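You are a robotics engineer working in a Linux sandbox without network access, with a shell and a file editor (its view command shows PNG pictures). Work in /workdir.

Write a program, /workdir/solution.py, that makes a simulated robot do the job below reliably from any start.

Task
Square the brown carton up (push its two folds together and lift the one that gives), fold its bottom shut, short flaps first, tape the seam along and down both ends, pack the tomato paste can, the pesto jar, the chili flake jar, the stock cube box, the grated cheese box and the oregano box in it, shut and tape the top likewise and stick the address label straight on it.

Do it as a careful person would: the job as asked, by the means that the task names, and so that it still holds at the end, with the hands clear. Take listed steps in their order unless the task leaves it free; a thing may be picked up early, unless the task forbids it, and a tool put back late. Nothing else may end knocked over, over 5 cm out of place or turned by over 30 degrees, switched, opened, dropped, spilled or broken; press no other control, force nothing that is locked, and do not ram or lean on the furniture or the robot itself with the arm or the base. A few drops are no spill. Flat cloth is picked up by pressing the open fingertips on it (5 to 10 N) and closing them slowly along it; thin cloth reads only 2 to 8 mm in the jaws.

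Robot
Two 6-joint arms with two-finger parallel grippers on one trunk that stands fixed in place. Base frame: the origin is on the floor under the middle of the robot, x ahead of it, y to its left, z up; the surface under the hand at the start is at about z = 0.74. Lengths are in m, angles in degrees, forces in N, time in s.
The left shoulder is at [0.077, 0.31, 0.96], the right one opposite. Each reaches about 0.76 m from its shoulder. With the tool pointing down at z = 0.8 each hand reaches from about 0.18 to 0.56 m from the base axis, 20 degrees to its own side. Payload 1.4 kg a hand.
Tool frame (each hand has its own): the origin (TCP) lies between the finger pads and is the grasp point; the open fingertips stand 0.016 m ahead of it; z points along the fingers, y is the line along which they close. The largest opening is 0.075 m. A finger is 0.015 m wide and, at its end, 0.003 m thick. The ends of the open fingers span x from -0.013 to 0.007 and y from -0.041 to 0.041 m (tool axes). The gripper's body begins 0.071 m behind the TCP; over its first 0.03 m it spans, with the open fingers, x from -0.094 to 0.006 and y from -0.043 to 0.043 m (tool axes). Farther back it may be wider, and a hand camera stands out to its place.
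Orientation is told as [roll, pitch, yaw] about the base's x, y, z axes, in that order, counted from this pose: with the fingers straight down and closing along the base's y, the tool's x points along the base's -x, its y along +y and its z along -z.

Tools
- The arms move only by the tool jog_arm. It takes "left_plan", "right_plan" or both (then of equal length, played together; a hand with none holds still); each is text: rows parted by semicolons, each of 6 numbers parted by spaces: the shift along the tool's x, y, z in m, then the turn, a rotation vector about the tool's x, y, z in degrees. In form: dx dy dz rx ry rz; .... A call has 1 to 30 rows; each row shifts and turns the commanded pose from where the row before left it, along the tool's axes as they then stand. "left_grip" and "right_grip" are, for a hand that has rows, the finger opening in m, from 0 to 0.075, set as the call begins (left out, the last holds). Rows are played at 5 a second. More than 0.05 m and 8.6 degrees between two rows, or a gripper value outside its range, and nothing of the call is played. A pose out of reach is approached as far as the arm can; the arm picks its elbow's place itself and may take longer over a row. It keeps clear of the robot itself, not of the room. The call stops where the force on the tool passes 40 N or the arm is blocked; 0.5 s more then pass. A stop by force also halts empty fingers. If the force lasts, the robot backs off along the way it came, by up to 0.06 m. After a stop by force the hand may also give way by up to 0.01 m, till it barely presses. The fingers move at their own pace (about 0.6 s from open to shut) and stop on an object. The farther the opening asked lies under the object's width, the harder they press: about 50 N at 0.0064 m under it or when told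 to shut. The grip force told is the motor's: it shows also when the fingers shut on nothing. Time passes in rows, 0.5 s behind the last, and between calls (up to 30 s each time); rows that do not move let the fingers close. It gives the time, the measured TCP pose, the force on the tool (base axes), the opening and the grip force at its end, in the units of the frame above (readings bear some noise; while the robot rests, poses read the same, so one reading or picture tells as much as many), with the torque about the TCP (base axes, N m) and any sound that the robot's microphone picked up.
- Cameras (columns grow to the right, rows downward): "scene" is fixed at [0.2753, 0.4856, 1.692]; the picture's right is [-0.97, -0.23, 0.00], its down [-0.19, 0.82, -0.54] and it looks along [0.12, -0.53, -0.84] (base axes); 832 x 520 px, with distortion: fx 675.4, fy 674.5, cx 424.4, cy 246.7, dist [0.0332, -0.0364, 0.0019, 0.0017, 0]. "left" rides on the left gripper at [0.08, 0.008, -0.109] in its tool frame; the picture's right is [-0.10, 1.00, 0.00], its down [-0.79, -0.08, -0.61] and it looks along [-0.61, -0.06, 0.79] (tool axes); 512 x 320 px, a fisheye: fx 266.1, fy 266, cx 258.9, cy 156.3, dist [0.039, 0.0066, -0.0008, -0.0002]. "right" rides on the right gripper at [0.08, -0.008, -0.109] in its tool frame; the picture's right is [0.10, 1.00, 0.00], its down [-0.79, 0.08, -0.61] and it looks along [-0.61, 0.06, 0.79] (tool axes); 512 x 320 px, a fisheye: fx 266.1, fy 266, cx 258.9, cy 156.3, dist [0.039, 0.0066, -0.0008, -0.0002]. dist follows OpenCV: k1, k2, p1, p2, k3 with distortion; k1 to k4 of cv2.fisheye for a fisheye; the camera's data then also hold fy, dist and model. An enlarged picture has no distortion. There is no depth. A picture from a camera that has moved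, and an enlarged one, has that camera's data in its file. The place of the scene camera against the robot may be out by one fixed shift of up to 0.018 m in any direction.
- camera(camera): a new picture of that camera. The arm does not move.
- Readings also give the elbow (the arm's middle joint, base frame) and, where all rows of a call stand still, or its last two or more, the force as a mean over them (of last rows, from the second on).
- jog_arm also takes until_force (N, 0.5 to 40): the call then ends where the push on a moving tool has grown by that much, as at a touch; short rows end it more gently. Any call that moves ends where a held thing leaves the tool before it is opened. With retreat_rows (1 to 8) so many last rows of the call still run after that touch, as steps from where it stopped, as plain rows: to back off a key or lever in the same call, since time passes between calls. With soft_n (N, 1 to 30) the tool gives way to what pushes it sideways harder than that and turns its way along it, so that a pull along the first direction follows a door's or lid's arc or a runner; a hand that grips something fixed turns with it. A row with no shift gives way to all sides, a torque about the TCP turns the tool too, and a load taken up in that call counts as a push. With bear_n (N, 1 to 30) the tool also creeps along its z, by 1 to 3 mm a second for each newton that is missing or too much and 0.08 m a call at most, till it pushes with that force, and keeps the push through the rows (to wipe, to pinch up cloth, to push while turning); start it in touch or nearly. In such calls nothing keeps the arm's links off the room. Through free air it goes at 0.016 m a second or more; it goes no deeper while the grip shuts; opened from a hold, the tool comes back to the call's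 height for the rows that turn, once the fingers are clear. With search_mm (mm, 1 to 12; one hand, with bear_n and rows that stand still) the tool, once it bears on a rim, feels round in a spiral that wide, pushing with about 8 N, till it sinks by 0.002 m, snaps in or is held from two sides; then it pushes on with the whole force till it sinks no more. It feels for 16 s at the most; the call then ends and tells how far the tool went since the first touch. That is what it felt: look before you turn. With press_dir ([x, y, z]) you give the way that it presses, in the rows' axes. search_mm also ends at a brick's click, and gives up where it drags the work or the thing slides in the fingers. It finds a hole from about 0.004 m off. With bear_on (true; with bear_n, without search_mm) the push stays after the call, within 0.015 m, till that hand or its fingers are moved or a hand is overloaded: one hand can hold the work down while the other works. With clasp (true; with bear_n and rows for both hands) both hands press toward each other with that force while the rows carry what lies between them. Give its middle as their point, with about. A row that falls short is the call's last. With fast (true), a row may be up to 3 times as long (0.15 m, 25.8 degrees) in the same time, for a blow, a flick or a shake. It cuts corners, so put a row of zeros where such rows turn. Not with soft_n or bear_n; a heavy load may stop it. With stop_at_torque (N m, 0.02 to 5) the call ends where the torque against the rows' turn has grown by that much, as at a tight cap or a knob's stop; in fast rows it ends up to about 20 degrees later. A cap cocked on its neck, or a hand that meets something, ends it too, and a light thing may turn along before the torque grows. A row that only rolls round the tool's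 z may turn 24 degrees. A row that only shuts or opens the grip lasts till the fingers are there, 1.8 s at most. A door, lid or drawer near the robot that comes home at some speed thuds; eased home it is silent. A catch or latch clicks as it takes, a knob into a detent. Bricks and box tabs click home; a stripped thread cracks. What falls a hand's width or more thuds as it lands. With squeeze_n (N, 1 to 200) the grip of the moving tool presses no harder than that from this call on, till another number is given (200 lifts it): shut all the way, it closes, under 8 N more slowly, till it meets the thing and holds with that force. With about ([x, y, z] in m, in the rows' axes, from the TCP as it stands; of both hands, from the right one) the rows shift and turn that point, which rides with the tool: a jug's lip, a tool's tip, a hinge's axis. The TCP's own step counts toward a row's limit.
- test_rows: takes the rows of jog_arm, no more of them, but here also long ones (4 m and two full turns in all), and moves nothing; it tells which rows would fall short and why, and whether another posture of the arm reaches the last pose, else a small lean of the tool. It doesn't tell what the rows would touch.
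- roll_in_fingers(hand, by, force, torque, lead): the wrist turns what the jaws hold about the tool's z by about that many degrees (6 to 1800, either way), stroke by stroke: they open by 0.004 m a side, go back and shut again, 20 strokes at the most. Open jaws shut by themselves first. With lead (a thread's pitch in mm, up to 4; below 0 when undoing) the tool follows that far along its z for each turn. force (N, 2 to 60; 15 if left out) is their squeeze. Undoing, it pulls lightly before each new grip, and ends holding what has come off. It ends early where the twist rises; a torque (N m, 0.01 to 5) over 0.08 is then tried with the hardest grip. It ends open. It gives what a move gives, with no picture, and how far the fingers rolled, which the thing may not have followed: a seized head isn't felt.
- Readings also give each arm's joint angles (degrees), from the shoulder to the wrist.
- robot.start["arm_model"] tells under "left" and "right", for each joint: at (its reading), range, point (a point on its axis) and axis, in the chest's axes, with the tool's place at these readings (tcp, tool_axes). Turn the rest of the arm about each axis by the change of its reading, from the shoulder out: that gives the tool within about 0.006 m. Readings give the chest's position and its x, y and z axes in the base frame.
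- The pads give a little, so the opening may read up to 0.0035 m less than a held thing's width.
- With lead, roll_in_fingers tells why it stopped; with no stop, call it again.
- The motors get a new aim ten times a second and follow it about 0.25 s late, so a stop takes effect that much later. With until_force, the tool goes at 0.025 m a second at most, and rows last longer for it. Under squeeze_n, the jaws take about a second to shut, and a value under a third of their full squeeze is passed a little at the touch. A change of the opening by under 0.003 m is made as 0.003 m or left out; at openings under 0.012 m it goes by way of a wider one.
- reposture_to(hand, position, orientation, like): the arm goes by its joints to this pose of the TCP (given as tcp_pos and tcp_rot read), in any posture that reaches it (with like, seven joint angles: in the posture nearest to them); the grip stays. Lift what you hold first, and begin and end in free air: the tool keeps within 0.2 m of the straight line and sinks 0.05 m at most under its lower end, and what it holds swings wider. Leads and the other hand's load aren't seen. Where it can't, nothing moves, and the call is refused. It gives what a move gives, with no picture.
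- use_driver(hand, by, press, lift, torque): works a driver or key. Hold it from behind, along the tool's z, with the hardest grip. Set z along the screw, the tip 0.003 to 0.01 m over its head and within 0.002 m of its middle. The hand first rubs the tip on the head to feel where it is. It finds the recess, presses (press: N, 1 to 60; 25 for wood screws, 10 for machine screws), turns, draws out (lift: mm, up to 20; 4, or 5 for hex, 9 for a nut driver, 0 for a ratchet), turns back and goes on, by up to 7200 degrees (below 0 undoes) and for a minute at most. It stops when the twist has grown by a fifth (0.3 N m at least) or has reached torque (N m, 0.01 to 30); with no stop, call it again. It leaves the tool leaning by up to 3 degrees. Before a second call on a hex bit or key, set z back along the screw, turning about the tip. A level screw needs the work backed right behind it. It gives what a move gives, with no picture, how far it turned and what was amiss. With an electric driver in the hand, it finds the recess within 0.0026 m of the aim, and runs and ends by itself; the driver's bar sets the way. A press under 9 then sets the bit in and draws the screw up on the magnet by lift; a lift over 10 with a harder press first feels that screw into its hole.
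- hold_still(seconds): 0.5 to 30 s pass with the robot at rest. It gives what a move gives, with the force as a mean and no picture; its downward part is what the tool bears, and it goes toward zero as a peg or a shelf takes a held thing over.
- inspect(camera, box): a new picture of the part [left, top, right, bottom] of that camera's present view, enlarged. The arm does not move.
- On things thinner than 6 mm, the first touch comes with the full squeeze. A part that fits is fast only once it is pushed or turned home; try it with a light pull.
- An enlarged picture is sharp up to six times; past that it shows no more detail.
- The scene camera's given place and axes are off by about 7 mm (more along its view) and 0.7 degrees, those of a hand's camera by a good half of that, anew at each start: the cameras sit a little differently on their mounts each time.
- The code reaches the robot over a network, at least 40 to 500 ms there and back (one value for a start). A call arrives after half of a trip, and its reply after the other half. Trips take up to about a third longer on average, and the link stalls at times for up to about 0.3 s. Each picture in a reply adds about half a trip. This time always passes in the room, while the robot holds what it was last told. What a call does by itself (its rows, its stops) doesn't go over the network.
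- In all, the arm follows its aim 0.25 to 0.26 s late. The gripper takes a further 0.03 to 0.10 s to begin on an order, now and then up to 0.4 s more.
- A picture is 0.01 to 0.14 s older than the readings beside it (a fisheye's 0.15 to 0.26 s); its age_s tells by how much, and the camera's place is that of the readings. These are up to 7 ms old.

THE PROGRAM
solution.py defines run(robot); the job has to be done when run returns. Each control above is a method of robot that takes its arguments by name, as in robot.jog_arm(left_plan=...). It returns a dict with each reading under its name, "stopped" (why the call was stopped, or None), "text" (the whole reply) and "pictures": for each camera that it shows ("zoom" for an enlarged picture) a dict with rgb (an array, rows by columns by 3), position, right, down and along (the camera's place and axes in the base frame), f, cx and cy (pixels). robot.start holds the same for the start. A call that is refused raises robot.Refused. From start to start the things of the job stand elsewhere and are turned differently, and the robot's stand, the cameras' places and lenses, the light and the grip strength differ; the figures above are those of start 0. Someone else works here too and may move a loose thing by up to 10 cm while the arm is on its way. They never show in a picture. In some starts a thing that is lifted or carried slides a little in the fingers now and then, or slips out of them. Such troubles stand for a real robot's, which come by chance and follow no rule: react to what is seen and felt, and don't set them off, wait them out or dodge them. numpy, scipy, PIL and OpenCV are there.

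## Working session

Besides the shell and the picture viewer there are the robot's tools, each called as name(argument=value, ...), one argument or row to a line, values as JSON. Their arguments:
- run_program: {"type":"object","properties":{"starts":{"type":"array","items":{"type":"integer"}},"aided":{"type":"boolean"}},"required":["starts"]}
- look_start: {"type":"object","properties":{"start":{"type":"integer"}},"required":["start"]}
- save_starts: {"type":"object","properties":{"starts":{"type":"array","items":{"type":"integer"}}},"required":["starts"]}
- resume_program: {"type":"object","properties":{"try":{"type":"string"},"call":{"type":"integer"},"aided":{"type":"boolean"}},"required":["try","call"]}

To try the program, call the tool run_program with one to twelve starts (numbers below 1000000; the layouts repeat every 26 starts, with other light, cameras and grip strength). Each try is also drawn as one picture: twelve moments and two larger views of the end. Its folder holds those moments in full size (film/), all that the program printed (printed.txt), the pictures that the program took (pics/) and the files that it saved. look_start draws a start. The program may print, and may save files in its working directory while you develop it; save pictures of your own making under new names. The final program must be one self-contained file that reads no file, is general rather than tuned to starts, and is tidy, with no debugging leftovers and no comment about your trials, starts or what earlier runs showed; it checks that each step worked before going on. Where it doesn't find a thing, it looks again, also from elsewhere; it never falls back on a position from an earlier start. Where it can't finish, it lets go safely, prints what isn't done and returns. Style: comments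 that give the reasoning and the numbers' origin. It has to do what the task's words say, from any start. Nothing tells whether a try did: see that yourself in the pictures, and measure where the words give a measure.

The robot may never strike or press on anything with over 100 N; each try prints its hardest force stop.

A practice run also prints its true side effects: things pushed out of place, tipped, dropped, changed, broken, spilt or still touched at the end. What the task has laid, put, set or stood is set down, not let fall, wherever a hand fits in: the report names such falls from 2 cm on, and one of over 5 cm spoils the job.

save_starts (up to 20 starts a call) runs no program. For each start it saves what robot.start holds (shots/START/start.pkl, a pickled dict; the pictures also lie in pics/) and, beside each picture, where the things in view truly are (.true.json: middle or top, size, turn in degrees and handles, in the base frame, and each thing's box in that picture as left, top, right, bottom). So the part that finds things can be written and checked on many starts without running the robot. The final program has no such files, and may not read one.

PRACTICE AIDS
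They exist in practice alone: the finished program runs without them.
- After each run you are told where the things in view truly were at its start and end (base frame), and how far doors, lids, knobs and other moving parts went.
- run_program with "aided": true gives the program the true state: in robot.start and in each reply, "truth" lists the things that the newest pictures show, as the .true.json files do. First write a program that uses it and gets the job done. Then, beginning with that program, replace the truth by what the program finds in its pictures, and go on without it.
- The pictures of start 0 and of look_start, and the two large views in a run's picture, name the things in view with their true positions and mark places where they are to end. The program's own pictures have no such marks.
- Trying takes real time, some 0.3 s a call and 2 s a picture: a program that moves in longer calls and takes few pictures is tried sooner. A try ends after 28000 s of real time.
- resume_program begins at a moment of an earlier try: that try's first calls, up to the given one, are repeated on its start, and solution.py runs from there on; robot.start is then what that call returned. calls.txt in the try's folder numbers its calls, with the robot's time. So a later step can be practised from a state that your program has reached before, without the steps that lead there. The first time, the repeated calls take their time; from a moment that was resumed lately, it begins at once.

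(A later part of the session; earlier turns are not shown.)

```bash
cd /workdir; cat src/job.py exp/dev1.py exp/f1.py
```

```text
HALF = vec(LENGTH / 2 + BOARD, WIDTH / 2 + BOARD, HEIGHT / 2 + BOARD / 2)     # of the shut carton, outside
REACH_OUT = HEIGHT / 2 + FLAP                                                 # middle to an open long flap's edge
BOTTOM, TOP = -1, 1
# The robot's own shelf and mast.
TRUNK = [box((0.02, 0, 0.86), (0.25, 0.76, 0.07)), box((0.0, 0, 1.3), (0.09, 0.09, 0.9))]
TABLE_TOP = box((0.6, 0, TABLE - 0.02), (0.9, 2.0, 0.04))


def standing(x, y, phi, end_up):
    """Pose of the carton with that end up: on its open top flaps, or on its taped bottom."""
    height = REACH_OUT if end_up == BOTTOM else HALF[2]
    return pose([x, y, TABLE + height], rot(Z, phi) @ np.column_stack([Y, -end_up * X, end_up * Z]))


def heading(T):
    """Angle of the carton's length against the base's y."""
    return math.degrees(math.atan2(-T[0, 0], T[1, 0]))


class Job:
    def __init__(self, robot):
        self.bot = Bot(robot)
        self.arms = self.bot.arms
        self.carton, self.shear, self.flaps = None, FLAT, {}
        self.things = {}            # name: box of everything else that stands on the table
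        self.table_edge = None

    def panels(self):
        return carton_panels(self.carton, self.shear, self.flaps)

    def around(self, *but):
        """All that the arms must keep clear of, except the carton and the things named."""
        return TRUNK + [TABLE_TOP] + [b for name, b in self.things.items() if name not in but]

    def travel(self, goals, grips=None, rest=0):
        self.bot.travel(goals, self.around() + self.panels(), grips, rest=rest)

    def park(self, *hands):
        self.travel({h: pose([0.3, 0.4 * SIDE[h], 1.06], rot(Z, 10 * SIDE[h]) @ rot(Y, -30) @ DOWN) for h in hands})

    # ---- looking round ----

    def survey(self):
        """Calibrate the arms on the flat carton."""
        bot = self.bot
        # Till things are found, keep over all that may stand on the table and short of the instruction card.
        unknown = TRUNK + [box((0.6, 0, 0.79), (0.9, 2.0, 0.1)), box((0.82, 0, 0.95), (0.4, 1.2, 0.4))]
        place = find_flat_carton([bot.picture(camera, bot.reply) for camera in ('scene', LEFT, RIGHT)])
        middle = apply(lying(*place), (-WIDTH / 2, -WIDTH / 2, 0))
        rest = {h: pose([0.3, 0.42 * SIDE[h], 1.06], rot(Z, 10 * SIDE[h]) @ rot(Y, -30) @ DOWN) for h in HANDS}
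        views = []
        bot.travel(rest, unknown, {h: OPEN for h in HANDS})
        for hand, arm in self.arms.items():
            poses = [T for T in looks_at(arm, middle, unknown, (0.27, 0.4))
                     if apart(arm.balls(T), self.arms[OTHER[hand]].balls()) > 0.05]
            for T in spread_out(hand, poses, 6):
                bot.travel({hand: T}, unknown, rest=2)
                views.append(bot.picture(hand))
            bot.travel({hand: rest[hand]}, unknown)
        self.carton = lying(*calibrate(bot, views, find_flat_carton(views)))
        return views

    # ---- squaring up ----

    def square_up(self, x, y):
        """Push the folds together, lift the right one, and crease the walls beyond square so that they stay."""
        bot = self.bot
        start = vec(*self.carton[:2, 3], heading(self.carton))
        # The left hand pushes with the back of its shut fingers; the right one, open, takes its fold
        # between the fingers, to push with the outer one and later to press on top with the inner one.
        at = {LEFT: vec(0.001, -0.003, 0.016), RIGHT: vec(0.001, -OPEN / 2, 0.016)}
        floor = {h: TABLE for h in HANDS}

        def keys(place, angle, heights, out=0.0, force=0.0):
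            Q, a = rot(Z, place[2]), math.radians(angle)
            u, middle = Q @ Y, vec(place[0], place[1], 0)
            lean = WIDTH * (Z * math.sin(a) - u * math.cos(a))
            points = {LEFT: middle + LENGTH / 2 * u, RIGHT: middle - LENGTH / 2 * u + lean - WIDTH * math.sin(math.radians(FLAT)) * Z}
            tilt = {LEFT: -20 - 0.5 * max(angle - 50, 0), RIGHT: 10}
            push = {LEFT: -u, RIGHT: unit(LENGTH * u - lean * (angle > 10))if angle > 10 else u}
            return {h: key_at(points[h] + SIDE[h] * out * u + (floor[h] + heights[h]) * Z,
                              Q @ rot(X, tilt[h]) @ DOWN, at[h], force * push[h]) for h in HANDS}

        def go(*moments, **options):
            bot.move({h: [m[h] for m in moments] for h in HANDS}, **options)

        def level(height):
            return {h: height for h in HANDS}

        self.travel({h: k.T for h, k in keys(start, FLAT, level(0.05), 0.009).items()}, {LEFT: 0.0, RIGHT: OPEN})
        go(keys(start, FLAT, level(0.008), 0.009))
        go(keys(start, FLAT, level(-0.005), 0.009), step=0.004)
        for hand, arm in self.arms.items():
            floor[hand] = apply(arm.tool(), at[hand])[2]
        print('floor', floor)
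        # Only the long panels' ends may be pushed: on the short walls, which turn, the push works against itself.
        for left, right in ((2.5, 10), (1.5, 11.5), (3, 9), (1, 8)):
            heights = {LEFT: left / 1000, RIGHT: right / 1000}
            go(keys(start, FLAT, heights, 0.009), keys(start, FLAT, heights), keys(start, FLAT, heights, 0, 7), step=0.005)
            heights[RIGHT] += 0.015
            go(keys(start, FLAT, heights, 0, 7), step=0.005)
            apart_before = self.tips_apart(at)
            for force in (12, 16, 20, 23):
                go(keys(start, FLAT, heights, 0, force))
                print(left, right, force, apart_before - self.tips_apart(at), self.told())
                if self.wall_now() > 3:
                    break
            else:
                heights[RIGHT] -= 0.015
                go(keys(start, FLAT, heights, 0, 7), keys(start, FLAT, heights), keys(start, FLAT, heights, 0.009))
                continue
            break
        heights = {LEFT: 0.003, RIGHT: 0.009}
        goal = vec(x, y, 0)
        go(*[keys(start + (goal - start) * np.clip((angle - 30) / 55, 0, 1), angle, heights, 0, force)
             for angle, force in ((14, 12), (19, 9), (25, 7), (30, 6), (40, 5), (50, 5), (60, 5), (70, 5), (80, 5), (88, 5))], step=0.015)
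        print(self.told())
        self.carton, self.shear = lying(*goal), 90.0
        self.crease(9)

    def tips_apart(self, at):
        return np.linalg.norm(apply(self.arms[LEFT].tool(), at[LEFT]) - apply(self.arms[RIGHT].tool(), at[RIGHT]))

    def crease(self, seconds):
        """Shear the lying carton on to its creases' stop at 135 degrees and hold it there.

        Friction under the right hand's inner fingertip draws the upper wall along, so nothing has to
        hold the carton back.  The creases take a set with time: after nine seconds they spring back to square.
        """
        bot, arm = self.bot, self.arms[RIGHT]
        Q = rot(Z, heading(self.carton))
        u, at = Q @ Y, vec(0.001, OPEN / 2 + 0.0015, 0.016)
        top = apply(arm.tool(), at) * [1, 1, 0] + (TABLE + WIDTH + 2 * BOARD) * Z

        def key(angle, force, lift=0.0):
            a = math.radians(angle)
            return key_at(top + WIDTH * ((math.sin(a) - 1) * Z - math.cos(a) * u) + lift * Z,
                          Q @ rot(X, max(0, 10 - 0.4 * (angle - 90))) @ DOWN, at, force)

        bot.move({RIGHT: [key(90, 3 * u, 0.006), key(90, 3 * u - 8 * Z)]}, step=0.005)
        left = self.arms[LEFT].goal
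        bot.move({LEFT: [eased(left), eased(left, 0.012 * u + 0.02 * Z), eased(left, 0.02 * u + 0.09 * Z)]})
        self.park(LEFT)
        bot.move({RIGHT: [key(a, (3 * u - 8 * Z) * max(0, (130 - a) / 40) - 4 * Z * min(1, (a - 90) / 40))
                          for a in range(95, 141, 5)]})
        print(self.told())
        bot.wait(seconds)
        bot.move({RIGHT: [key(a, NO_FORCE, 0.004) for a in range(135, 89, -5)]})
        bot.move({RIGHT: [pose(arm.goal.T[:3, 3] + 0.03 * Z - 0.02 * u, Q @ rot(Y, -15) @ DOWN)]})
        print(self.told())

    # ---- turning and shifting the carton between the fingertips ----

    def clasp(self, poses, spot, press, squeeze=6.0, follow=(0.0, 0.3, 0.6)):
        """Take the end walls at `spot` (the carton's y, z) between the fingertips and lead it through the poses.

        press (N a hand, for each pose) keeps it on the table, whose friction makes it turn between the tips.
        """
        keys = {}
        for hand, arm in self.arms.items():
            touches = [Touch(apply(T, (SIDE[hand] * HALF[0], *spot)), -SIDE[hand] * T[:3, 0],
                             -SIDE[hand] * squeeze * T[:3, 0] - p * Z, carton_panels(T, self.shear, self.flaps),
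                             T[:3, :3] @ poses[0][:3, :3].T) for T, p in zip(poses, press)]
            keys[hand], merit = fingertip_keys(arm, touches, self.around(), follow)
            print(hand, 'merit', merit, keys[hand][0].T[:3, 2], keys[hand][-1].T[:3, 2], keys[hand][0].at)
            if merit < 0:
                raise Trouble('the %s hand cannot follow the carton' % hand)
        out = {h: SIDE[h] * poses[0][:3, 0] for h in HANDS}
        self.travel({h: eased(keys[h][0], 0.016 * out[h]).T for h in HANDS}, {h: 0.0 for h in HANDS})
        self.bot.move({h: [eased(keys[h][0]), keys[h][0]] for h in HANDS}, step=0.005)
        for i in range(1, len(poses), self.chunk):
            self.bot.move({h: keys[h][i:i + self.chunk] for h in HANDS}, step=0.012, turn=4)
            print(self.told())
        self.carton = poses[-1]
        self.bot.move({h: [eased(keys[h][-1]), eased(keys[h][-1], 0.016 * SIDE[h] * poses[-1][:3, 0])] for h in HANDS}, step=0.008)

    def tumble(self, x, y):
        """Tip the carton a quarter turn away from the robot, over its far lower edge, so that it ends at x, y."""
        T = self.carton
        u = T[:3, 0]
        ahead = np.cross(u, Z)
        corners = np.array([apply(F, half * s) for F, half in self.panels() for s in itertools.product((-1, 1), repeat=3)])
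        edge = T[:3, 3] * [1, 1, 0] + TABLE * Z + ahead * ((corners - T[:3, 3]) @ ahead).max()
        spot = (T[:3, :3].T @ (Z - ahead) * (0, 0.05, 0.03))[1:]
        end = turned(T, u, 90, edge)
        swing = -heading(T)
        shift = vec(x, y, end[2, 3]) - turned(end, Z, swing, edge)[:3, 3]
        poses, press = [], []
        # It is drawn to its new place while the edge trails; pushed ahead, the edge would dig in.
        for tilt, drawn in [(0, 0), (6, 0)] + [(12 + 18 * s, s) for s in np.linspace(0, 1, 8)] + [(a, 1) for a in range(36, 91, 6)]:
            poses.append(shifted(turned(turned(T, u, tilt, edge), Z, swing * drawn, edge), shift * drawn))
            press.append(np.interp(tilt, (0, 30, 40, 70, 90), (0, 0, 2, 2, 1)))
        self.clasp(poses, spot, press)


# ---------------- dev helpers ----------------
import pickle, builtins, time, copy
np.set_printoptions(precision=3,suppress=True,linewidth=170)
def print(*a,**k):
    with open('out.txt','a') as f: builtins.print(*a,file=f,**k)
def mm(v,k=1000): return ','.join('%d'%round(x*k) for x in v)
_call=Bot.call
def _logged(self,name,**k):
    r=_call(self,name,**k); self.n=getattr(self,'n',0)+1
    if not hasattr(self,'truth'): self.truth={t['name']:t for t in self.robot.start.get('truth',[])}
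    self.now={t['name']:t for t in r.get('truth',[])}; self.truth.update(self.now)
    for a in r:
        if 'reach' in a or 'short' in a or 'sound' in a or 'heard' in a: print('   !',self.n,a,r[a])
    return r
Bot.call=_logged
def told(self):
    T=self.bot.now; s='%d t%.0f '%(self.bot.n,self.bot.reply['t'])
    if 'brown carton' in T: c=T['brown carton']; s+=f"C{mm(c['centre'])} y{c['yaw']:g} t{c['tilt']} "
    for n,t in sorted(T.items()):
        if 'now' in t and (abs(t['now'])>0.5 or 'wall' in n): s+=''.join(w[0] for w in n.split()[2:])+'=%g '%t['now']
    for h,a in self.arms.items(): s+='| %s d=%s '%(h[0],mm(apply(a.tool(),a.goal.at)-apply(a.goal.T,a.goal.at)))
    return s
Job.told=told; Job.chunk=4
def wall_now(self):
    T=self.bot.now
    for n in ('left wall','right wall'):
        if 'brown carton '+n in T: return T['brown carton '+n]['now']
    return 180-T['brown carton back wall']['now']
Job.wall_now=wall_now
def true_things(job):
    for n,t in job.bot.truth.items():
        if 'size' in t and 'centre' in t and 'carton' not in n and 'label' != n[-5:]:
            job.things[n]=box(t['centre'],t['size'],t['yaw'])
    gx=job.things['goods board'][0][0,3]
    job.things['stand']=(pose([gx+0.24,0,TABLE],rot(Y,25))@pose([0.05,-0.1,0.15]),vec(0.05,0.4,0.2))
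def true_carton(job,picture=True):
    if picture: job.bot.call('camera',camera='scene')
    T=job.bot.now; job.shear=wall_now(job); names=[]
    for w in WALLS:
        names.append('brown carton'+('' if w=='front' else ' %s wall'%w))
        for e,n in ((-1,'bottom'),(1,'top')):
            names.append('brown carton %s %s flap'%(w,n))
            if names[-1] in T: job.flaps[w,e]=T[names[-1]]['now']
    def res(x):
        P=carton_panels(job.carton@small_pose(x*[1,1,1,100,100,100]),job.shear,job.flaps)
        return np.concatenate([p[0][:3,3]-T[n]['centre'] for n,p in zip(names,P) if n in T]+[x*1e-3])
    s=least_squares(res,np.zeros(6)); old=job.carton; job.carton=job.carton@small_pose(s.x*[1,1,1,100,100,100])
    print('true carton',mm(job.carton[:3,3]),'phi %.1f'%heading(job.carton),'moved',mm(job.carton[:3,3]-old[:3,3]),rotvec(job.carton[:3,:3]@old[:3,:3].T).round(1),'res %.4f'%np.abs(s.fun).max(),job.told())
def save(job,name):
    r=job.bot.robot; rep=job.bot.reply; job.bot.robot=None; job.bot.reply={k:v for k,v in rep.items() if k!='pictures'}
    d=dict(job.__dict__); b=dict(d.pop('bot').__dict__); d.pop('arms')
    b['arms']={h:{**a.__dict__,'goal':a.goal.__dict__} for h,a in b['arms'].items()}
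    pickle.dump((d,b),open('ck_%s.pkl'%name,'wb')); job.bot.robot=r; job.bot.reply=rep; print('== saved',name,'call',job.bot.n)
def load(robot,run,name):
    d,b=pickle.load(open(f'/workdir/runs/{run}/ck_{name}.pkl','rb'))
    job=Job.__new__(Job); job.__dict__.update(d); job.bot=Bot.__new__(Bot); job.bot.__dict__.update(b); job.bot.robot=robot
    for h,a in b['arms'].items():
        A=Arm.__new__(Arm); A.__dict__.update(a); A.goal=Key(**a['goal']); job.bot.arms[h]=A
    job.arms=job.bot.arms
    return job
def zoom(job,target,size=0.15,cam='scene'):
    V=job.bot.picture(cam); c=V.project(np.asarray(target)); w=V.f[0]*size/np.linalg.norm(V.T[:3,3]-target)
    w=min(w,V.w/2-1,V.h/2/0.63-1); c=np.clip(c,[w,w*0.63],[V.w-w,V.h-w*0.63])
    return job.bot.call('inspect',camera=cam,box=[int(c[0]-w),int(c[1]-w*0.63),int(c[0]+w),int(c[1]+w*0.63)])
def run(robot):
    job=Job(robot); job.survey(); print('carton',job.carton[:3,3],heading(job.carton),[a.error.round(3) for a in job.arms.values()])
    true_things(job); print(list(job.things)); job.bot.call('camera',camera='scene'); save(job,'survey')
    c=job.carton[:3,3]; gy=job.things['goods board'][0][1,3]
    job.square_up(c[0],gy-0.1-0.12-0.075); true_carton(job); save(job,'square')
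    job.tumble(c[0]+0.02,job.carton[1,3]); job.park(LEFT,RIGHT); true_carton(job); save(job,'up')
```

```bash
cd /workdir; cat src/bot.py src/plan.py
```

```text
class Trouble(Exception):
    """A step did not work out; the message says what was seen or felt."""


STIFFNESS = vec(400, 400, 400, 12, 12, 12)      # N m per rad, command against reading
FLEX = vec(0, 0.05, 0.03, 0.5, 0.5, 0.3)        # degrees per N m, reading against the true joint
GIVE = np.degrees(1 / STIFFNESS) + FLEX
# What calibration may find: six joint offsets (degrees), then shift (m) and turn (degrees) of the
# shoulder and of the camera on the hand.  Means and spreads come from pictures of known things.
ERROR_MEAN = vec(0, 0, 0, 0, 0, 0, 0.006, 0.002, -0.003, 0, -0.9, 0, 0, 0, 0, 0, 0, 0)
ERROR_SPREAD = vec(0.8, 0.8, 0.8, 2, 2, 2, 0.003, 0.003, 0.002, 0.4, 0.4, 0.1, 0.004, 0.004, 0.004, 0.4, 0.4, 0.4)
NO_FORCE = np.zeros(3)


def small_pose(x):
    return pose(x[:3], from_rotvec(x[3:6]))


def read_pose(reply, hand):
    return pose(reply[hand + '_tcp_pos'], rpy_to_axes(reply[hand + '_tcp_rot']))


class Key:
    """A true tool pose, with the force the tool is to exert there at the point `at` (tool frame)."""

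    def __init__(self, T, force=NO_FORCE, at=TIP):
        self.T, self.force, self.at = T, np.asarray(force, float), np.asarray(at, float)

    def towards(self, other, s):
        """The way to another key, on which the point `at` goes straight."""
        R = blend(self.T, other.T, s)[:3, :3]
        point = (1 - s) * apply(self.T, other.at) + s * apply(other.T, other.at)
        return Key(pose(point - R @ other.at, R), self.force + s * (other.force - self.force), other.at)


class Arm:
    """Turns motor readings into true poses and wished poses into motor commands."""

    def __init__(self, hand, start):
        self.hand, self.error = hand, ERROR_MEAN.copy()
        self.mount = inv(read_pose(start, hand)) @ View(start['pictures'][hand]).T
        self.q = self.aim = inverse(hand, read_pose(start, hand))
        self.gap = self.grip = OPEN
        self.load, self.weight = None, None     # what it holds: balls, and (newtons, place), tool frame
        self.goal = Key(self.tool())

    def shoulder(self, error):
        at = vec(0.06, 0.3 * SIDE[self.hand], 0.92)
        return pose(at) @ small_pose(error[6:12]) @ pose(-at)

    def bent(self):
        """The readings plus what the links yield to their weight and to the load the motors hold."""
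        return self.q + FLEX * (weight_torques(self.hand, self.q) + STIFFNESS * np.radians(self.q - self.aim))

    def tool(self, q=None, error=None):
        error = self.error if error is None else error
        return self.shoulder(error) @ forward(self.hand, (self.bent() if q is None else q) + error[:6])

    def camera(self, q=None, error=None):
        error = self.error if error is None else error
        return self.tool(q, error) @ self.mount @ small_pose(error[12:])

    def command(self, key):
        """Motor angles for a key: the soft joints are aimed beyond it by what the forces bend them."""
        q = inverse(self.hand, inv(self.shoulder(self.error)) @ key.T)
        if q is None:
            return None
        torque = jacobian(self.hand, q, apply(key.T, key.at))[:3].T @ key.force
        if self.weight:
            torque += self.weight[0] * jacobian(self.hand, q, apply(key.T, self.weight[1]))[2]
        return q - self.error[:6] - FLEX * weight_torques(self.hand, q) + GIVE * torque

    def margin(self, key):
        """Degrees left to the nearest joint limit; a nearly straight elbow counts as one."""
        q = self.command(key if isinstance(key, Key) else Key(key))
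        return -90.0 if q is None else min((q - Q_LOW).min(), (Q_HIGH - q).min(), q[2] - 22)

    def balls(self, T=None, gap=None):
        return arm_balls(self.hand, self.goal.T if T is None else T, self.gap if gap is None else gap, self.load)


class Bot:
    """Both arms: moves given as true poses, and pictures with their true cameras."""

    def __init__(self, robot):
        self.robot, self.reply = robot, robot.start
        self.arms = {h: Arm(h, robot.start) for h in HANDS}
        self.scene_error = np.zeros(6)

    def call(self, name, **arguments):
        reply = getattr(self.robot, name)(**arguments)
        if 'left_tcp_pos' in reply:
            self.reply = reply
            for hand, arm in self.arms.items():
                arm.q, arm.gap = inverse(hand, read_pose(reply, hand)), reply[hand + '_finger_gap']
        return reply

    def picture(self, camera, reply=None):
        view = View((reply or self.call('camera', camera=camera))['pictures'][camera])
        view.hand = camera if camera in HANDS else None
        if view.hand:
            view.q = self.arms[camera].bent()
            view.T = self.arms[camera].camera()
        else:
            view.told = view.T
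            view.T = view.told @ small_pose(self.scene_error)
        view.hide(np.vstack([arm.balls(arm.tool()) for arm in self.arms.values()]))
        return view

    def play(self, aims, grips=None, **options):
        """Send motor angles, one set a row; returns why the arms stopped, or None."""
        for hand, grip in (grips or {}).items():
            self.arms[hand].grip = grip
            options[hand + '_grip'] = grip
        for first in range(0, max(map(len, aims.values())), 30):
            for hand, rows in aims.items():
                poses = [forward(hand, q) for q in [self.arms[hand].aim] + rows[first:first + 30]]
                steps = [inv(a) @ b for a, b in zip(poses, poses[1:])]
                options[hand + '_plan'] = ';'.join('%.6f %.6f %.6f %.4f %.4f %.4f' % (*D[:3, 3], *rotvec(D[:3, :3]))
                                                   for D in steps)
            stopped = self.call('jog_arm', **options)['stopped']
            for hand, rows in aims.items():
                arm = self.arms[hand]
                arm.aim = arm.q if stopped else rows[first:first + 30][-1]
                if stopped:
                    arm.goal = Key(arm.tool())
            if stopped:
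                return stopped
        return None

    def follow(self, aims, grips=None, step=0.045, turn=8.0, rest=0, **options):
        """Go through motor angles by the joints, in as many rows as step (m) and turn (degrees) ask."""
        count = max(map(len, aims.values()))
        ways = {h: [self.arms[h].aim] + q + [q[-1]] * (count - len(q)) for h, q in aims.items()}
        rows = {h: [] for h in ways}
        for i in range(count):
            n = 1
            while True:
                parts = {h: np.linspace(w[i], w[i + 1], n + 1) for h, w in ways.items()}
                worst = max(stride(forward(h, a), forward(h, b), step, turn)
                            for h, p in parts.items() for a, b in zip(p, p[1:]))
                if worst <= 1:
                    break
                n = max(n + 1, int(n * worst))
            for h in rows:
                rows[h] += list(parts[h][1:])
        return self.play({h: r + r[-1:] * rest for h, r in rows.items()}, grips, **options)

    def move(self, paths, grips=None, step=0.02, turn=6.0, rest=0, **options):
        """Go straight from key to key, both hands in step; raises Trouble if they are stopped."""
        count = max(map(len, paths.values()))
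        keys = {h: [self.arms[h].goal] + [k if isinstance(k, Key) else Key(k) for k in p + p[-1:] * (count - len(p))]
                for h, p in paths.items()}
        aims = {h: [] for h in keys}
        for i in range(count):
            n = math.ceil(max(max(stride(k[i].T, k[i + 1].T, step, turn),
                                  np.linalg.norm(k[i + 1].force - k[i].force) / 4, 1) for k in keys.values()) - 1e-6)
            for h, k in keys.items():
                for j in range(n):
                    key = k[i].towards(k[i + 1], (j + 1) / n)
                    if self.arms[h].margin(key) < 0.2:
                        raise Trouble('the %s hand cannot reach %s' % (h, np.round(key.T[:3, 3], 2)))
                    aims[h].append(self.arms[h].command(key))
        for h, k in keys.items():
            self.arms[h].goal = k[-1]
        stopped = self.follow(aims, grips, rest=rest, **options)
        if stopped:
            raise Trouble(stopped)

    def travel(self, goals, obstacles, grips=None, room=0.025, rest=0):
        """Go by the joints to far poses, round the obstacles and the other arm."""
        ways = {h: self.route(h, T, obstacles, room, (grips or {}).get(h)) for h, T in goals.items()}
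        if len(goals) == 2 and not (all(ways.values()) and self.pass_each_other(ways)):
            for hand in sorted(goals, key=lambda h: ways[h] is None):
                self.travel({hand: goals[hand]}, obstacles, grips and {h: grips[h] for h in grips if h == hand}, room, rest)
            return
        for hand, way in ways.items():
            if way is None:
                raise Trouble('no free way for the %s hand to %s' % (hand, np.round(goals[hand][:3, 3], 2)))
        for hand, T in goals.items():
            self.arms[hand].goal = Key(T)
        stopped = self.follow({h: [self.arms[h].command(Key(T)) for T in w[1:]] for h, w in ways.items()}, grips, rest=rest)
        if stopped:
            raise Trouble(stopped)

    def pass_each_other(self, ways):
        count = max(map(len, ways.values()))
        padded = {h: w + w[-1:] * (count - len(w)) for h, w in ways.items()}
        for i in range(count - 1):
            legs = [[self.arms[h].balls(T) for T in joint_leg(h, w[i], w[i + 1], 12)] for h, w in padded.items()]
            if min(apart(a, b) for a, b in zip(*legs)) < 0.02:
                return False
        return True

    def route(self, hand, goal, obstacles, room, grip=None):
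        """Poses to pass through, or None.  Near its ends a way may be as tight as those ends are."""
        arm, other = self.arms[hand], self.arms[OTHER[hand]].balls()
        start, gap = arm.goal.T, max(arm.gap, grip or 0)
        if arm.margin(goal) < 0.5:
            return None

        def free(T):
            balls = arm.balls(T, gap)
            return min(clearance(balls, obstacles), apart(balls, other))

        ends = [(T[:3, 3], free(T)) for T in (start, goal)]

        def open_leg(A, B):
            return all(free(T) >= min([room] + [c - 0.002 + 0.15 * np.linalg.norm(T[:3, 3] - p) for p, c in ends])
                       for T in joint_leg(hand, A, B))

        rng = np.random.default_rng(0)
        trees = [[start]], [[goal]]
        for attempt in range(700):
            near, far = trees[attempt % 2], trees[1 - attempt % 2]
            if attempt:
                way = near[rng.integers(len(near))] if attempt > 120 else near[0]
                T = way[-1]
                shift = rng.normal(size=3) * 0.05 + rng.uniform(0, 0.12) * Z - rng.uniform(0, 0.06) * T[:3, 2]
                T = pose(T[:3, 3] + shift, from_rotvec(rng.normal(size=3) * 10 - rng.uniform(0, 20) * Y) @ T[:3, :3])
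                if len(way) > 3 or arm.margin(T) < 3 or free(T) < room or not open_leg(way[-1], T):
                    continue
                near.append(way + [T])
            here = inverse(hand, near[-1][-1])
            for way in sorted(far, key=lambda w: len(w) * 30 + np.abs(inverse(hand, w[-1]) - here).max())[:5]:
                if open_leg(near[-1][-1], way[-1]):
                    return (near[-1] + way[::-1])[::1 - 2 * (attempt % 2)]
        return None

    def wait(self, seconds):
        self.call('hold_still', seconds=seconds)


def stride(A, B, step, turn):
    """How many rows of that size lie between two poses."""
    D = inv(A) @ B
    return max(np.linalg.norm(D[:3, 3]) / step, np.linalg.norm(rotvec(D[:3, :3])) / turn)


def joint_leg(hand, A, B, count=None):
    qa, qb = inverse(hand, A), inverse(hand, B)
    count = count or int(max(np.abs(qb - qa) / vec(2.5, 2.5, 2.5, 4, 4, 8))) + 2
    return [forward(hand, q) for q in np.linspace(qa, qb, count)]


class Touch:
    """One moment of a fingertip's push: where, which way, the force, and how the things stand then."""

    def __init__(self, point, push, force, boxes, turn=np.eye(3)):
        self.point, self.push, self.force = np.asarray(point, float), unit(push), np.asarray(force, float)
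        self.boxes, self.turn = boxes, turn


TIP_CORNERS = vec([0.007, 0.003, 0.016], [0.007, -0.003, 0.016], [-0.005, 0.003, 0.016], [-0.005, -0.003, 0.016])
ORIENTATIONS = Rotation.random(12000, random_state=0).as_matrix()


def key_at(point, R, at, force=NO_FORCE):
    return Key(pose(point - R @ at, R), force, at)


def rough_margin(hand, T):
    q = inverse(hand, T)
    return -90.0 if q is None else min((q - Q_LOW).min(), (Q_HIGH - q).min(), 1.5 * (q[2] - 22))


def fingertip_keys(arm, touches, obstacles, follow=(0.0,), avoid=None):
    """Keys for the shut fingertips along the touches, and how good they are (1 is ample, under 0 fails).

    The hand may turn by a share (one of `follow`) of what the touched thing turns.  Of all orientations
    the one is taken that keeps farthest from joint limits, obstacles and the rest of the touched thing.
    """
    probes = [touches[i] for i in sorted(set(np.rint(np.linspace(0, len(touches) - 1, 6)).astype(int)))]
    hand = hand_balls(0.0)
    away = np.linalg.norm(hand[:, :3] - TIP, axis=1)

    def keys(R, share, some):
        frames = [from_rotvec(share * rotvec(t.turn)) @ R for t in some]
        at = TIP_CORNERS[np.argmax(TIP_CORNERS @ sum(F.T @ t.push for F, t in zip(frames, some)))]
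        return [key_at(t.point, F, at, t.force) for F, t in zip(frames, some)]

    def merit(R, share, floor):
        way, worst = keys(R, share, probes), 2.0
        for key in way:
            worst = min(worst, rough_margin(arm.hand, key.T) / 14)
            if worst <= floor:
                return worst
        for key, touch in zip(way, probes):
            balls = arm.balls(key.T, 0.0)
            # The hand has to fit in a cone that stands on the contact, with a fifth of the distance to spare.
            spare = distances(balls[len(LINKS):][:len(hand)], touch.boxes)[away > 0.012] / np.minimum(away[away > 0.012], 0.1)
            worst = min(worst, spare.min() / 0.2, (clearance(balls, obstacles) - 0.004) / 0.02, arm.margin(key) / 10,
                        clearance(balls[:len(LINKS)], touch.boxes) / 0.03,
                        2.0 if avoid is None else (apart(balls, avoid) - 0.015) / 0.03)
            if worst <= floor:
                return worst
        return worst

    return search_orientation(merit, follow, lambda R, share: keys(R, share, touches),
                              ORIENTATIONS[ORIENTATIONS[:, :, 2] @ probes[len(probes) // 2].push > 0.2])


def search_orientation(merit, variants, result, candidates):
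    """The best of the candidates and variants by merit(R, variant, floor), then bettered by small steps."""
    best = (-1.0, candidates[0], variants[0])
    for i, R in enumerate(candidates):
        variant = variants[i % len(variants)]
        value = merit(R, variant, best[0])
        if value > best[0]:
            best = (value, R, variant)
    rng = np.random.default_rng(0)
    for spread in np.linspace(10, 1.5, 120):
        R, variant = from_rotvec(rng.normal(size=3) * spread) @ best[1], best[2]
        value = merit(R, variant, best[0])
        if value > best[0]:
            best = (value, R, variant)
    return result(*best[1:]), best[0]


def eased(key, shift=NO_FORCE):
    """The key without its force, and shifted."""
    return Key(shifted(key.T, shift), NO_FORCE, key.at)
```

```bash
cd /workdir; cat src/kin.py src/cam.py src/shape.py src/fit.py src/body.py
```

```text
import itertools
import math
import numpy as np
import cv2
from scipy.spatial.transform import Rotation
from scipy.optimize import least_squares
from scipy.spatial.distance import cdist

X, Y, Z = np.eye(3)
DOWN = np.diag([-1.0, 1.0, -1.0])      # tool axes with the fingers straight down
HANDS = ('left', 'right')
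LEFT, RIGHT = HANDS
SIDE = {LEFT: 1.0, RIGHT: -1.0}
OTHER = {LEFT: RIGHT, RIGHT: LEFT}


def vec(*a):
    return np.array(a, float)


def unit(v):
    v = np.asarray(v, float)
    return v / np.linalg.norm(v, axis=-1, keepdims=True)


def rot(axis, deg):
    return from_rotvec(unit(axis) * deg)


def rotvec(R):
    return np.degrees(cv2.Rodrigues(np.ascontiguousarray(R))[0][:, 0])


def from_rotvec(v):
    return cv2.Rodrigues(np.radians(np.asarray(v, float)))[0]


def wrap(deg, period=360.0):
    return (deg + period / 2) % period - period / 2


def pose(p, R=None):
    T = np.eye(4)
    T[:3, 3] = p
    if R is not None:
        T[:3, :3] = R
    return T


def inv(T):
    return pose(-T[:3, :3].T @ T[:3, 3], T[:3, :3].T)


def apply(T, p):
    return np.asarray(p, float) @ T[:3, :3].T + T[:3, 3]


def shifted(T, d):
    return pose(T[:3, 3] + np.asarray(d, float), T[:3, :3])


def turned(T, axis, deg, about):
    R = rot(axis, deg)
    return pose(R @ (T[:3, 3] - about) + about, R @ T[:3, :3])


def axes(z, x=None, y=None):
    """Tool axes from the finger direction z and, roughly, the tool's x or y."""
    z = unit(z)
    if x is None:
        x = np.cross(y, z)
    x = unit(x - z * np.dot(x, z))
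    return np.column_stack([x, np.cross(z, x), z])


def rpy_to_axes(rpy):
    return Rotation.from_euler('xyz', rpy, degrees=True).as_matrix() @ DOWN


def axes_to_rpy(R):
    return Rotation.from_matrix(R @ DOWN.T).as_euler('xyz', degrees=True)


def blend(A, B, s):
    return pose(A[:3, 3] + s * (B[:3, 3] - A[:3, 3]),
                A[:3, :3] @ from_rotvec(s * rotvec(A[:3, :3].T @ B[:3, :3])))


# Arm geometry: robot.start["arm_model"] unwound to the readings (0, 0, 90, 0, 90, 0), base frame.
Q_ZERO = vec(0, 0, 90, 0, 90, 0)
Q_LOW = vec(-148, -88, 2, -88, 2, -118)
Q_HIGH = vec(173, 118, 175, 88, 178, 118)
UPPER_ARM, FOREARM, FOREARM_BEND = 0.264, math.hypot(0.245, 0.06), math.atan2(0.06, 0.245)
WRIST_LINK = 0.074
WRIST_IN_TOOL = vec(-0.044, 0, -0.1664)


def joint_lines(hand):
    s = SIDE[hand]
    y = 0.3 * s
    points = np.array([[0.06, y, 0.919], [0.08, y, 0.96], [0.08, y, 1.224], [0.325, y, 1.284],
                       [0.399, y, 1.284], [0.399, y, 1.284]])
    return points, np.array([-s * Z, Y, Y, Y, s * Z, -s * X])


def link_frames(hand, q):
    """How each of the six links has moved from the zero posture, and the tool's pose."""
    points, dirs = joint_lines(hand)
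    T, frames = np.eye(4), []
    for p, a, dq in zip(points, dirs, np.asarray(q, float) - Q_ZERO):
        R = from_rotvec(a * dq)
        T = T @ pose(p - R @ p, R)
        frames.append(T)
    return frames, T @ pose([0.5654, 0.3 * SIDE[hand], 1.24], np.column_stack([-Z, Y, X]))


def forward(hand, q):
    return link_frames(hand, q)[1]


def inverse(hand, T):
    """Joint angles (elbow up) that put the tool at T, limits not applied; None if too far."""
    s = SIDE[hand]
    w = apply(T, WRIST_IN_TOOL) - [0.06, 0.3 * s, 0.96]
    heading = math.atan2(w[1], w[0])
    c, n = math.cos(heading), math.sin(heading)
    R = np.array([[c, n, 0], [-n, c, 0], [0, 0, 1]]) @ T[:3, :3]
    yaw = math.asin(max(-1.0, min(1.0, R[1, 2])))
    pitch = math.atan2(-R[2, 2], R[0, 2])
    a = math.hypot(w[0], w[1]) - 0.02 - WRIST_LINK * math.cos(pitch)
    b = w[2] + WRIST_LINK * math.sin(pitch)
    cos_elbow = (a * a + b * b - UPPER_ARM ** 2 - FOREARM ** 2) / (2 * UPPER_ARM * FOREARM)
    if abs(cos_elbow) > 1:
        return None
    elbow = math.acos(cos_elbow)
    lean = math.atan2(a, b) - math.atan2(FOREARM * math.sin(elbow), UPPER_ARM + FOREARM * cos_elbow)
    elbow += FOREARM_BEND
    up = vec(math.sin(pitch), 0, math.cos(pitch))
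    roll = math.atan2(R[:, 1] @ up, -R[:, 0] @ up)
    return np.degrees([-s * heading, lean, elbow, wrap(pitch - lean - elbow + math.pi / 2, 2 * math.pi),
                       math.pi / 2 + s * yaw, -s * roll])


def joint_margin(hand, T):
    """Degrees left to the nearest joint limit (a nearly straight elbow counts as one)."""
    q = inverse(hand, T)
    if q is None:
        return -90.0
    return min((q - Q_LOW).min(), (Q_HIGH - q).min(), q[2] - 24)


def joint_axes(hand, frames):
    """A point on each joint's axis and its direction, for links that stand at frames."""
    points, dirs = joint_lines(hand)
    F = np.array(frames)
    return np.einsum('nij,nj->ni', F[:, :3, :3], points) + F[:, :3, 3], np.einsum('nij,nj->ni', F[:, :3, :3], dirs)


def jacobian(hand, q, point):
    """Rows: speed of a point that rides with the tool, then the tool's turning speed, per joint (rad)."""
    points, dirs = joint_axes(hand, link_frames(hand, q)[0])
    return np.vstack([np.cross(dirs, point - points).T, dirs.T])


def weight_torques(hand, q):
    """Torque of the arm's own weight about each joint (N m), from rough link masses."""
    frames = link_frames(hand, q)[0]
    points, dirs = joint_axes(hand, frames)
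    y = 0.3 * SIDE[hand]
    masses = vec(0, 1.4, 1.0, 0.45, 0.4, 0.7)
    centres = ([0, y, 0], [0.08, y, 1.09], [0.2, y, 1.275], [0.385, y, 1.3], [0.41, y, 1.284], [0.47, y, 1.275])
    moments = np.array([m * apply(F, c) for m, F, c in zip(masses, frames, centres)])
    levers = np.cumsum(moments[::-1], 0)[::-1] - np.cumsum(masses[::-1])[::-1, None] * points
    return -9.81 * (dirs[:, 0] * levers[:, 1] - dirs[:, 1] * levers[:, 0])


class View:
    """One picture with its camera model; T is the camera's pose (right, down, along) in the base frame."""

    def __init__(self, pic):
        self.rgb = np.ascontiguousarray(pic['rgb'])
        self.smooth = cv2.GaussianBlur(self.rgb.astype(np.float32), (0, 0), 0.7)
        self.h, self.w = self.rgb.shape[:2]
        U, _, Vt = np.linalg.svd(np.column_stack([pic['right'], pic['down'], pic['along']]))
        self.T = pose(pic['position'], U @ Vt)
        self.f = vec(pic['f'], pic.get('fy', pic['f']))
        self.c = vec(pic['cx'], pic['cy'])
        self.hidden = np.zeros((self.h, self.w), np.uint8)
        self.model = pic.get('model')
        self.dist = np.asarray(pic.get('dist', np.zeros(5)), float)

    def _distort(self, xy):
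        if self.model != 'radial':
            return xy
        k1, k2, p1, p2, k3 = self.dist
        x, y = xy[..., 0], xy[..., 1]
        r2 = np.minimum(x * x + y * y, 1.2)
        k = 1 + r2 * (k1 + r2 * (k2 + r2 * k3))
        return np.stack([x * k + 2 * p1 * x * y + p2 * (r2 + 2 * x * x),
                         y * k + p1 * (r2 + 2 * y * y) + 2 * p2 * x * y], -1)

    def _bend(self, angle):
        a2 = angle * angle
        k = self.dist
        return 1 + a2 * (k[0] + a2 * (k[1] + a2 * (k[2] + a2 * k[3])))

    def project(self, points, T=None):
        p = apply(inv(self.T if T is None else T), points)
        if self.model == 'fisheye':
            r = np.maximum(np.hypot(p[..., 0], p[..., 1]), 1e-9)
            angle = np.minimum(np.arctan2(r, p[..., 2]), 1.8)
            xy = p[..., :2] * (angle * self._bend(angle) / r)[..., None]
        else:
            xy = self._distort(p[..., :2] / np.maximum(p[..., 2:], 1e-3))
        return xy * self.f + self.c

    def rays(self, pixels, T=None):
        seen = (np.asarray(pixels, float) - self.c) / self.f
        if self.model == 'fisheye':
            r = np.maximum(np.linalg.norm(seen, axis=-1), 1e-9)
            angle = r
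            for _ in range(8):
                angle = r / self._bend(angle)
            d = np.concatenate([seen * (np.sin(angle) / r)[..., None], np.cos(angle)[..., None]], -1)
        else:
            xy = seen
            for _ in range(8):
                xy = xy + seen - self._distort(xy)
            d = unit(np.concatenate([xy, np.ones_like(xy[..., :1])], -1))
        return d @ (self.T if T is None else T)[:3, :3].T

    def on_plane(self, pixels, height):
        d = self.rays(pixels)
        return self.T[:3, 3] + d * ((height - self.T[2, 3]) / d[..., 2])[..., None]

    def inside(self, pixels, border=0):
        u, v = pixels[..., 0], pixels[..., 1]
        return (u >= border) & (v >= border) & (u <= self.w - 1 - border) & (v <= self.h - 1 - border)

    def sample(self, pixels, image=None):
        m = np.asarray(pixels, np.float32)
        return cv2.remap(self.rgb if image is None else image, m[..., 0], m[..., 1], cv2.INTER_LINEAR)

    def hide(self, balls):
        """Mark the pixels that these balls (the robot) may cover."""
        local = apply(inv(self.T), balls[:, :3])
        distance = np.linalg.norm(local, axis=1)
        seen = (local[:, 2] > 0.3 * distance) & (distance > balls[:, 3] + 0.06)
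        for p, r, d in zip(self.project(balls[seen, :3]), balls[seen, 3], distance[seen]):
            cv2.circle(self.hidden, (int(p[0]), int(p[1])), int(self.f[0] * (r + 0.007) / d), 1, -1)

    def visible(self, pixels):
        u = np.clip(pixels[..., 0], 0, self.w - 1).astype(int)
        v = np.clip(pixels[..., 1], 0, self.h - 1).astype(int)
        return self.inside(pixels, 2) & (self.hidden[v, u] == 0)


# The carton, between its creases: length, width, height, flap length, board thickness.
LENGTH, WIDTH, HEIGHT, FLAP, BOARD = 0.24, 0.17, 0.101, 0.085, 0.0035
TABLE = 0.74
WALLS = ('front', 'left', 'back', 'right')


def carton_panels(T, shear=90.0, flaps=None):
    """The twelve panels as (pose, half sizes).

    T is the middle of the squared carton: x along it to the left wall, y from the front wall to the
    back wall, z from the bottom to the top.  flaps maps (wall, -1 bottom or +1 top) to degrees folded in.
    """
    a = math.radians(shear)
    lean = WIDTH * vec(-math.cos(a), math.sin(a), 0)
    left, right = vec(LENGTH, -WIDTH, 0) / 2, vec(-LENGTH, -WIDTH, 0) / 2
    panels = []
    for wall, p, q in zip(WALLS, (right, left, left + lean, right + lean), (left, left + lean, right + lean, right)):
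        span = np.linalg.norm(q - p)
        along = (q - p) / span
        inward = np.cross(Z, along)
        middle = (p + q) / 2 - inward * BOARD / 2
        half_height = HEIGHT / 2 - (BOARD if wall in ('left', 'right') else 0)
        panels.append((T @ pose(middle, np.column_stack([along, inward, Z])), vec(span / 2, BOARD / 2, half_height)))
        for end in (-1, 1):
            b = math.radians((flaps or {}).get((wall, end), 0.0))
            out = end * Z * math.cos(b) + inward * math.sin(b)
            frame = pose(middle + end * half_height * Z + out * FLAP / 2,
                         np.column_stack([along, np.cross(out, along), out]))
            panels.append((T @ frame, vec(span / 2 - 0.003, BOARD / 2, FLAP / 2)))
    return panels


def lying(x, y, phi):
    """Pose of the carton on its front wall (middle at x, y), its bottom towards the robot."""
    return pose([x, y, TABLE + BOARD + WIDTH / 2], rot(Z, phi) @ np.column_stack([Y, Z, X]))


def ray_hits(origin, rays, boxes):
    """Distance along each ray to the first box (infinite where it meets none)."""
    nearest = np.full(len(rays), np.inf)
    for T, half in boxes:
        o = (origin - T[:3, 3]) @ T[:3, :3]
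        d = rays @ T[:3, :3]
        d = np.where(np.abs(d) < 1e-9, 1e-9, d)
        t0, t1 = (-half - o) / d, (half - o) / d
        enter, leave = np.minimum(t0, t1).max(1), np.maximum(t0, t1).min(1)
        nearest = np.where((enter < leave) & (enter > 0), np.minimum(nearest, enter), nearest)
    return nearest


def outline(view, camera, boxes, spacing=0.008):
    """Points of the boxes' outline in a view: box numbers, places in those boxes, pixels, outward normals."""
    owner, local, step = [], [], []
    for i, (_, half) in enumerate(boxes):
        for k in range(3):
            count = int(2 * half[k] / spacing)
            for s1, s2 in ((1, 1), (1, -1), (-1, 1), (-1, -1)) if count else ():
                p = np.tile(half * np.roll([0, s1, s2], k), (count, 1))
                p[:, k] = half[k] * ((np.arange(count) + 0.5) * 2 / count - 1)
                owner += [i] * count
                local.append(p)
                step.append(np.tile(np.eye(3)[k] * 1e-3, (count, 1)))
    owner, local, step = np.array(owner), np.vstack(local), np.vstack(step)
    world = placed(boxes, owner, local)
    pixels = view.project(world, camera)
    tangent = view.project(placed(boxes, owner, local + step), camera) - pixels
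    keep = view.visible(pixels) & (np.linalg.norm(tangent, axis=1) > 0.1)
    owner, local, pixels, tangent = owner[keep], local[keep], pixels[keep], tangent[keep]
    normals = unit(tangent[:, ::-1] * [1, -1])

    def covered(offset):
        return np.isfinite(ray_hits(camera[:3, 3], view.rays(pixels + offset * normals, camera), boxes))

    # Slots a few pixels wide show nothing of the background, so the outside must be clear for some way.
    ahead, behind = covered(0.15), covered(-0.15)
    keep = (ahead != behind) & ~np.where(ahead, covered(-5), covered(5))
    normals = np.where(ahead[:, None], -normals, normals)
    return owner[keep], local[keep], pixels[keep], normals[keep]


def placed(boxes, owner, local):
    frames = np.array([T for T, _ in boxes])[owner]
    return np.einsum('nij,nj->ni', frames[:, :3, :3], local) + frames[:, :3, 3]


def card_edge(view, pixels, normals, reach):
    """How much each place along the normals looks like brown card ending in front of something pale."""
    s = np.arange(-reach - 6, reach + 6.01, 0.5)
    places = pixels[:, None] + s[None, :, None] * normals[:, None]
    colour = np.log(view.sample(places, view.smooth) + 8)
    warm = colour[..., 0] - colour[..., 2]          # card reads 0.8 to 1.0, the table 0.2 to 0.35
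    blue = np.exp(colour[..., 2])
    rise = (blue[:, 14:-10] - blue[:, 10:-14]) / blue[:, 16:-8]
    score = np.clip(rise, 0, 1) * (warm[:, :-24] > 0.58) * (warm[:, 18:-6] < 0.55)
    return score * view.visible(places[:, 12:-12])


def fit_outline(views, model, x0, sigma, reaches=(40, 12, 5, 3), edge=card_edge, extra=None, start=None):
    """Fit parameters x so that a model's outline lies on the edges seen.

    model(x) gives the boxes and a camera pose for each view; sigma is how far x may lie from x0;
    extra(x) gives further misfits, in units of their errors.
    Returns x, its covariance and, per view, the share of outline points that found an edge.
    """
    x0, sigma = np.asarray(x0, float), np.asarray(sigma, float)
    x, rng = x0 if start is None else start, np.random.default_rng(0)
    for reach in reaches:
        boxes, cameras = model(x)
        seen = [outline(v, c, boxes) for v, c in zip(views, cameras)]
        if sum(len(s[0]) for s in seen) < 12:
            return x, np.diag(sigma ** 2), [0.0] * len(views)
        columns = []
        for step in np.diag(sigma * 0.01):
            moved, cameras = model(x + step)
            columns.append(np.concatenate([((v.project(placed(moved, o, p), c) - px) * n).sum(1)
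                                           for v, c, (o, p, px, n) in zip(views, cameras, seen)]) * 100)
        J = np.column_stack(columns)
        score = np.vstack([edge(v, s[2], s[3], reach) for v, s in zip(views, seen) if len(s[0])])
        here = (x - x0) / sigma
        if reach > 15:
            x = x + sigma * vote(J, score, here, rng)
            continue
        offset, strength = peaks(score)
        found = strength > 0.12
        move, prior, pull = np.zeros(len(x)), np.eye(len(x)), -here
        if extra:
            misfit = extra(x)
            K = np.column_stack([(extra(x + step) - misfit) * 100 for step in np.diag(sigma * 0.01)])
            prior, pull = prior + K.T @ K, pull - K.T @ misfit
        for scale in (reach / 2, reach / 4, max(reach / 8, 0.5)):
            weight = found / (1 + ((offset - J @ move) / scale) ** 2) ** 2
            # Neighbouring points share their errors, so each counts as if it were good to 2 pixels only.
            H = J.T @ (J * weight[:, None]) / 4 + prior
            move = np.linalg.solve(H, J.T @ (weight * offset) / 4 + pull)
        x = x + sigma * move
    good = found & (np.abs(offset - J @ move) < 1.5)
    parts = np.split(good, np.cumsum([len(s[0]) for s in seen])[:-1])
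    return x, np.linalg.inv(H) * np.outer(sigma, sigma), [p.sum() / max(len(p), 1) for p in parts]


def peaks(score):
    """Place (pixels from the middle) and height of each row's best edge, nearer ones preferred."""
    middle = (score.shape[1] - 1) / 2
    i = np.argmax(score * (1 - 0.4 * np.abs(np.arange(score.shape[1]) - middle) / middle), 1)
    window = np.clip(i[:, None] + np.arange(-3, 4), 0, score.shape[1] - 1)
    near = np.take_along_axis(score, window, 1)
    top = near.max(1)
    weight = np.maximum(near - 0.5 * top[:, None], 0) + 1e-9
    return ((window * weight).sum(1) / weight.sum(1) - middle) / 2, top


def vote(J, score, here, rng):
    """Coarse search: the step (in sigmas) that lays most outline points near an edge."""
    rows = np.arange(len(score))[::max(1, len(score) // 250)]
    middle = (score.shape[1] - 1) // 2
    hit = (score[rows] > 0.12).astype(np.float32)
    tries = rng.normal(size=(3000, J.shape[1])) - here
    for width, spread in ((14, 0.35), (8, 0.15), (4, 0.06), (2, 0.0)):
        soft = cv2.blur(cv2.dilate(hit, np.ones((1, 2 * width + 1))), (2 * width + 1, 1))
        soft[:, [0, -1]] = 0
        place = np.clip(np.rint(2 * tries @ J[rows].T).astype(int) + middle, 0, 2 * middle)
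        merit = soft[np.arange(len(rows)), place].mean(1) - 0.003 * ((tries + here) ** 2).sum(1)
        best = tries[np.argsort(-merit)[:20]]
        tries = np.vstack([best, np.repeat(best, 60, 0) + spread * rng.normal(size=(1200, J.shape[1]))])
    return best[0]


OPEN = 0.075
TIP = vec(0.001, 0, 0.016)          # middle of the fingertips' end edge, tool frame


def finger_balls():
    """One finger as small balls (x, y outward from its pad, z, radius), measured on enlarged pictures."""
    balls = []
    for z in (0.0145, 0.008, 0.0, -0.008, -0.016, -0.024, -0.032, -0.04, -0.048):
        rear = np.interp(-z, (-0.016, 0.015, 0.03, 0.042), (-0.005, -0.04, -0.06, -0.095))
        thick = np.interp(-z, (-0.016, 0.045), (0.003, 0.024))
        for x in np.linspace(0.007, rear, int((0.007 - rear) / 0.009) + 2):
            radius = thick * np.interp(x, (rear, 0.007), (0.6, 1)) / 2
            balls.append((np.clip(x, rear + radius, 0.007 - radius), radius, z, radius))
    return np.array(balls)


FINGER = finger_balls()
# Rail plate, motor, the camera's stalk and the camera (tool frame).
PALM = np.array([(x, y, -0.067, 0.013) for x in np.linspace(-0.083, -0.005, 6) for y in np.linspace(-0.03, 0.03, 5)]
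                + [(-0.044, 0, z, 0.032) for z in np.arange(-0.1, -0.17, -0.015)]
                + [(x, 0, -0.125, 0.007) for x in np.arange(-0.005, 0.07, 0.01)]
                + [(0.08, 0, -0.115, 0.019)])
# Link number, place in the zero posture (x, z) and radius.
LINKS = np.array([(1, 0.08, 1.05, 0.05), (1, 0.08, 1.14, 0.05), (2, 0.08, 1.224, 0.055), (2, 0.14, 1.28, 0.045),
                  (2, 0.2, 1.284, 0.042), (2, 0.26, 1.284, 0.042), (3, 0.325, 1.284, 0.048), (3, 0.36, 1.325, 0.04),
                  (3, 0.399, 1.34, 0.043), (4, 0.399, 1.284, 0.042)])


def hand_balls(gap):
    fingers = [FINGER * [1, s, 1, 1] + [0, s * gap / 2, 0, 0] for s in (-1, 1)]
    return np.vstack(fingers + [PALM])


def arm_balls(hand, T, gap, load=None):
    """The arm with its tool at T as balls in the base frame; load is what it holds, in the tool frame."""
    frames = link_frames(hand, inverse(hand, T))[0]
    links = [(*apply(frames[int(i)], [x, 0.3 * SIDE[hand], z]), r) for i, x, z, r in LINKS]
    riding = hand_balls(gap) if load is None else np.vstack([hand_balls(gap), load])
    return np.vstack([links, np.column_stack([apply(T, riding[:, :3]), riding[:, 3]])])


def box(centre, size, yaw=0.0):
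    return pose(centre, rot(Z, yaw)), np.asarray(size, float) / 2


def distances(balls, boxes):
    """Distance from each ball to the nearest box; negative where they overlap."""
    frames, half = np.array([T for T, _ in boxes]), np.array([h for _, h in boxes])
    d = np.abs((balls[None, :, :3] - frames[:, None, :3, 3]) @ frames[:, :3, :3]) - half[:, None]
    return (np.linalg.norm(np.maximum(d, 0), axis=2) + np.minimum(d.max(2), 0)).min(0) - balls[:, 3]


def clearance(balls, boxes):
    return distances(balls, boxes).min()


def apart(a, b):
    """Least distance between two sets of balls."""
    return (cdist(a[:, :3], b[:, :3]) - a[:, 3:] - b[:, 3]).min()
```

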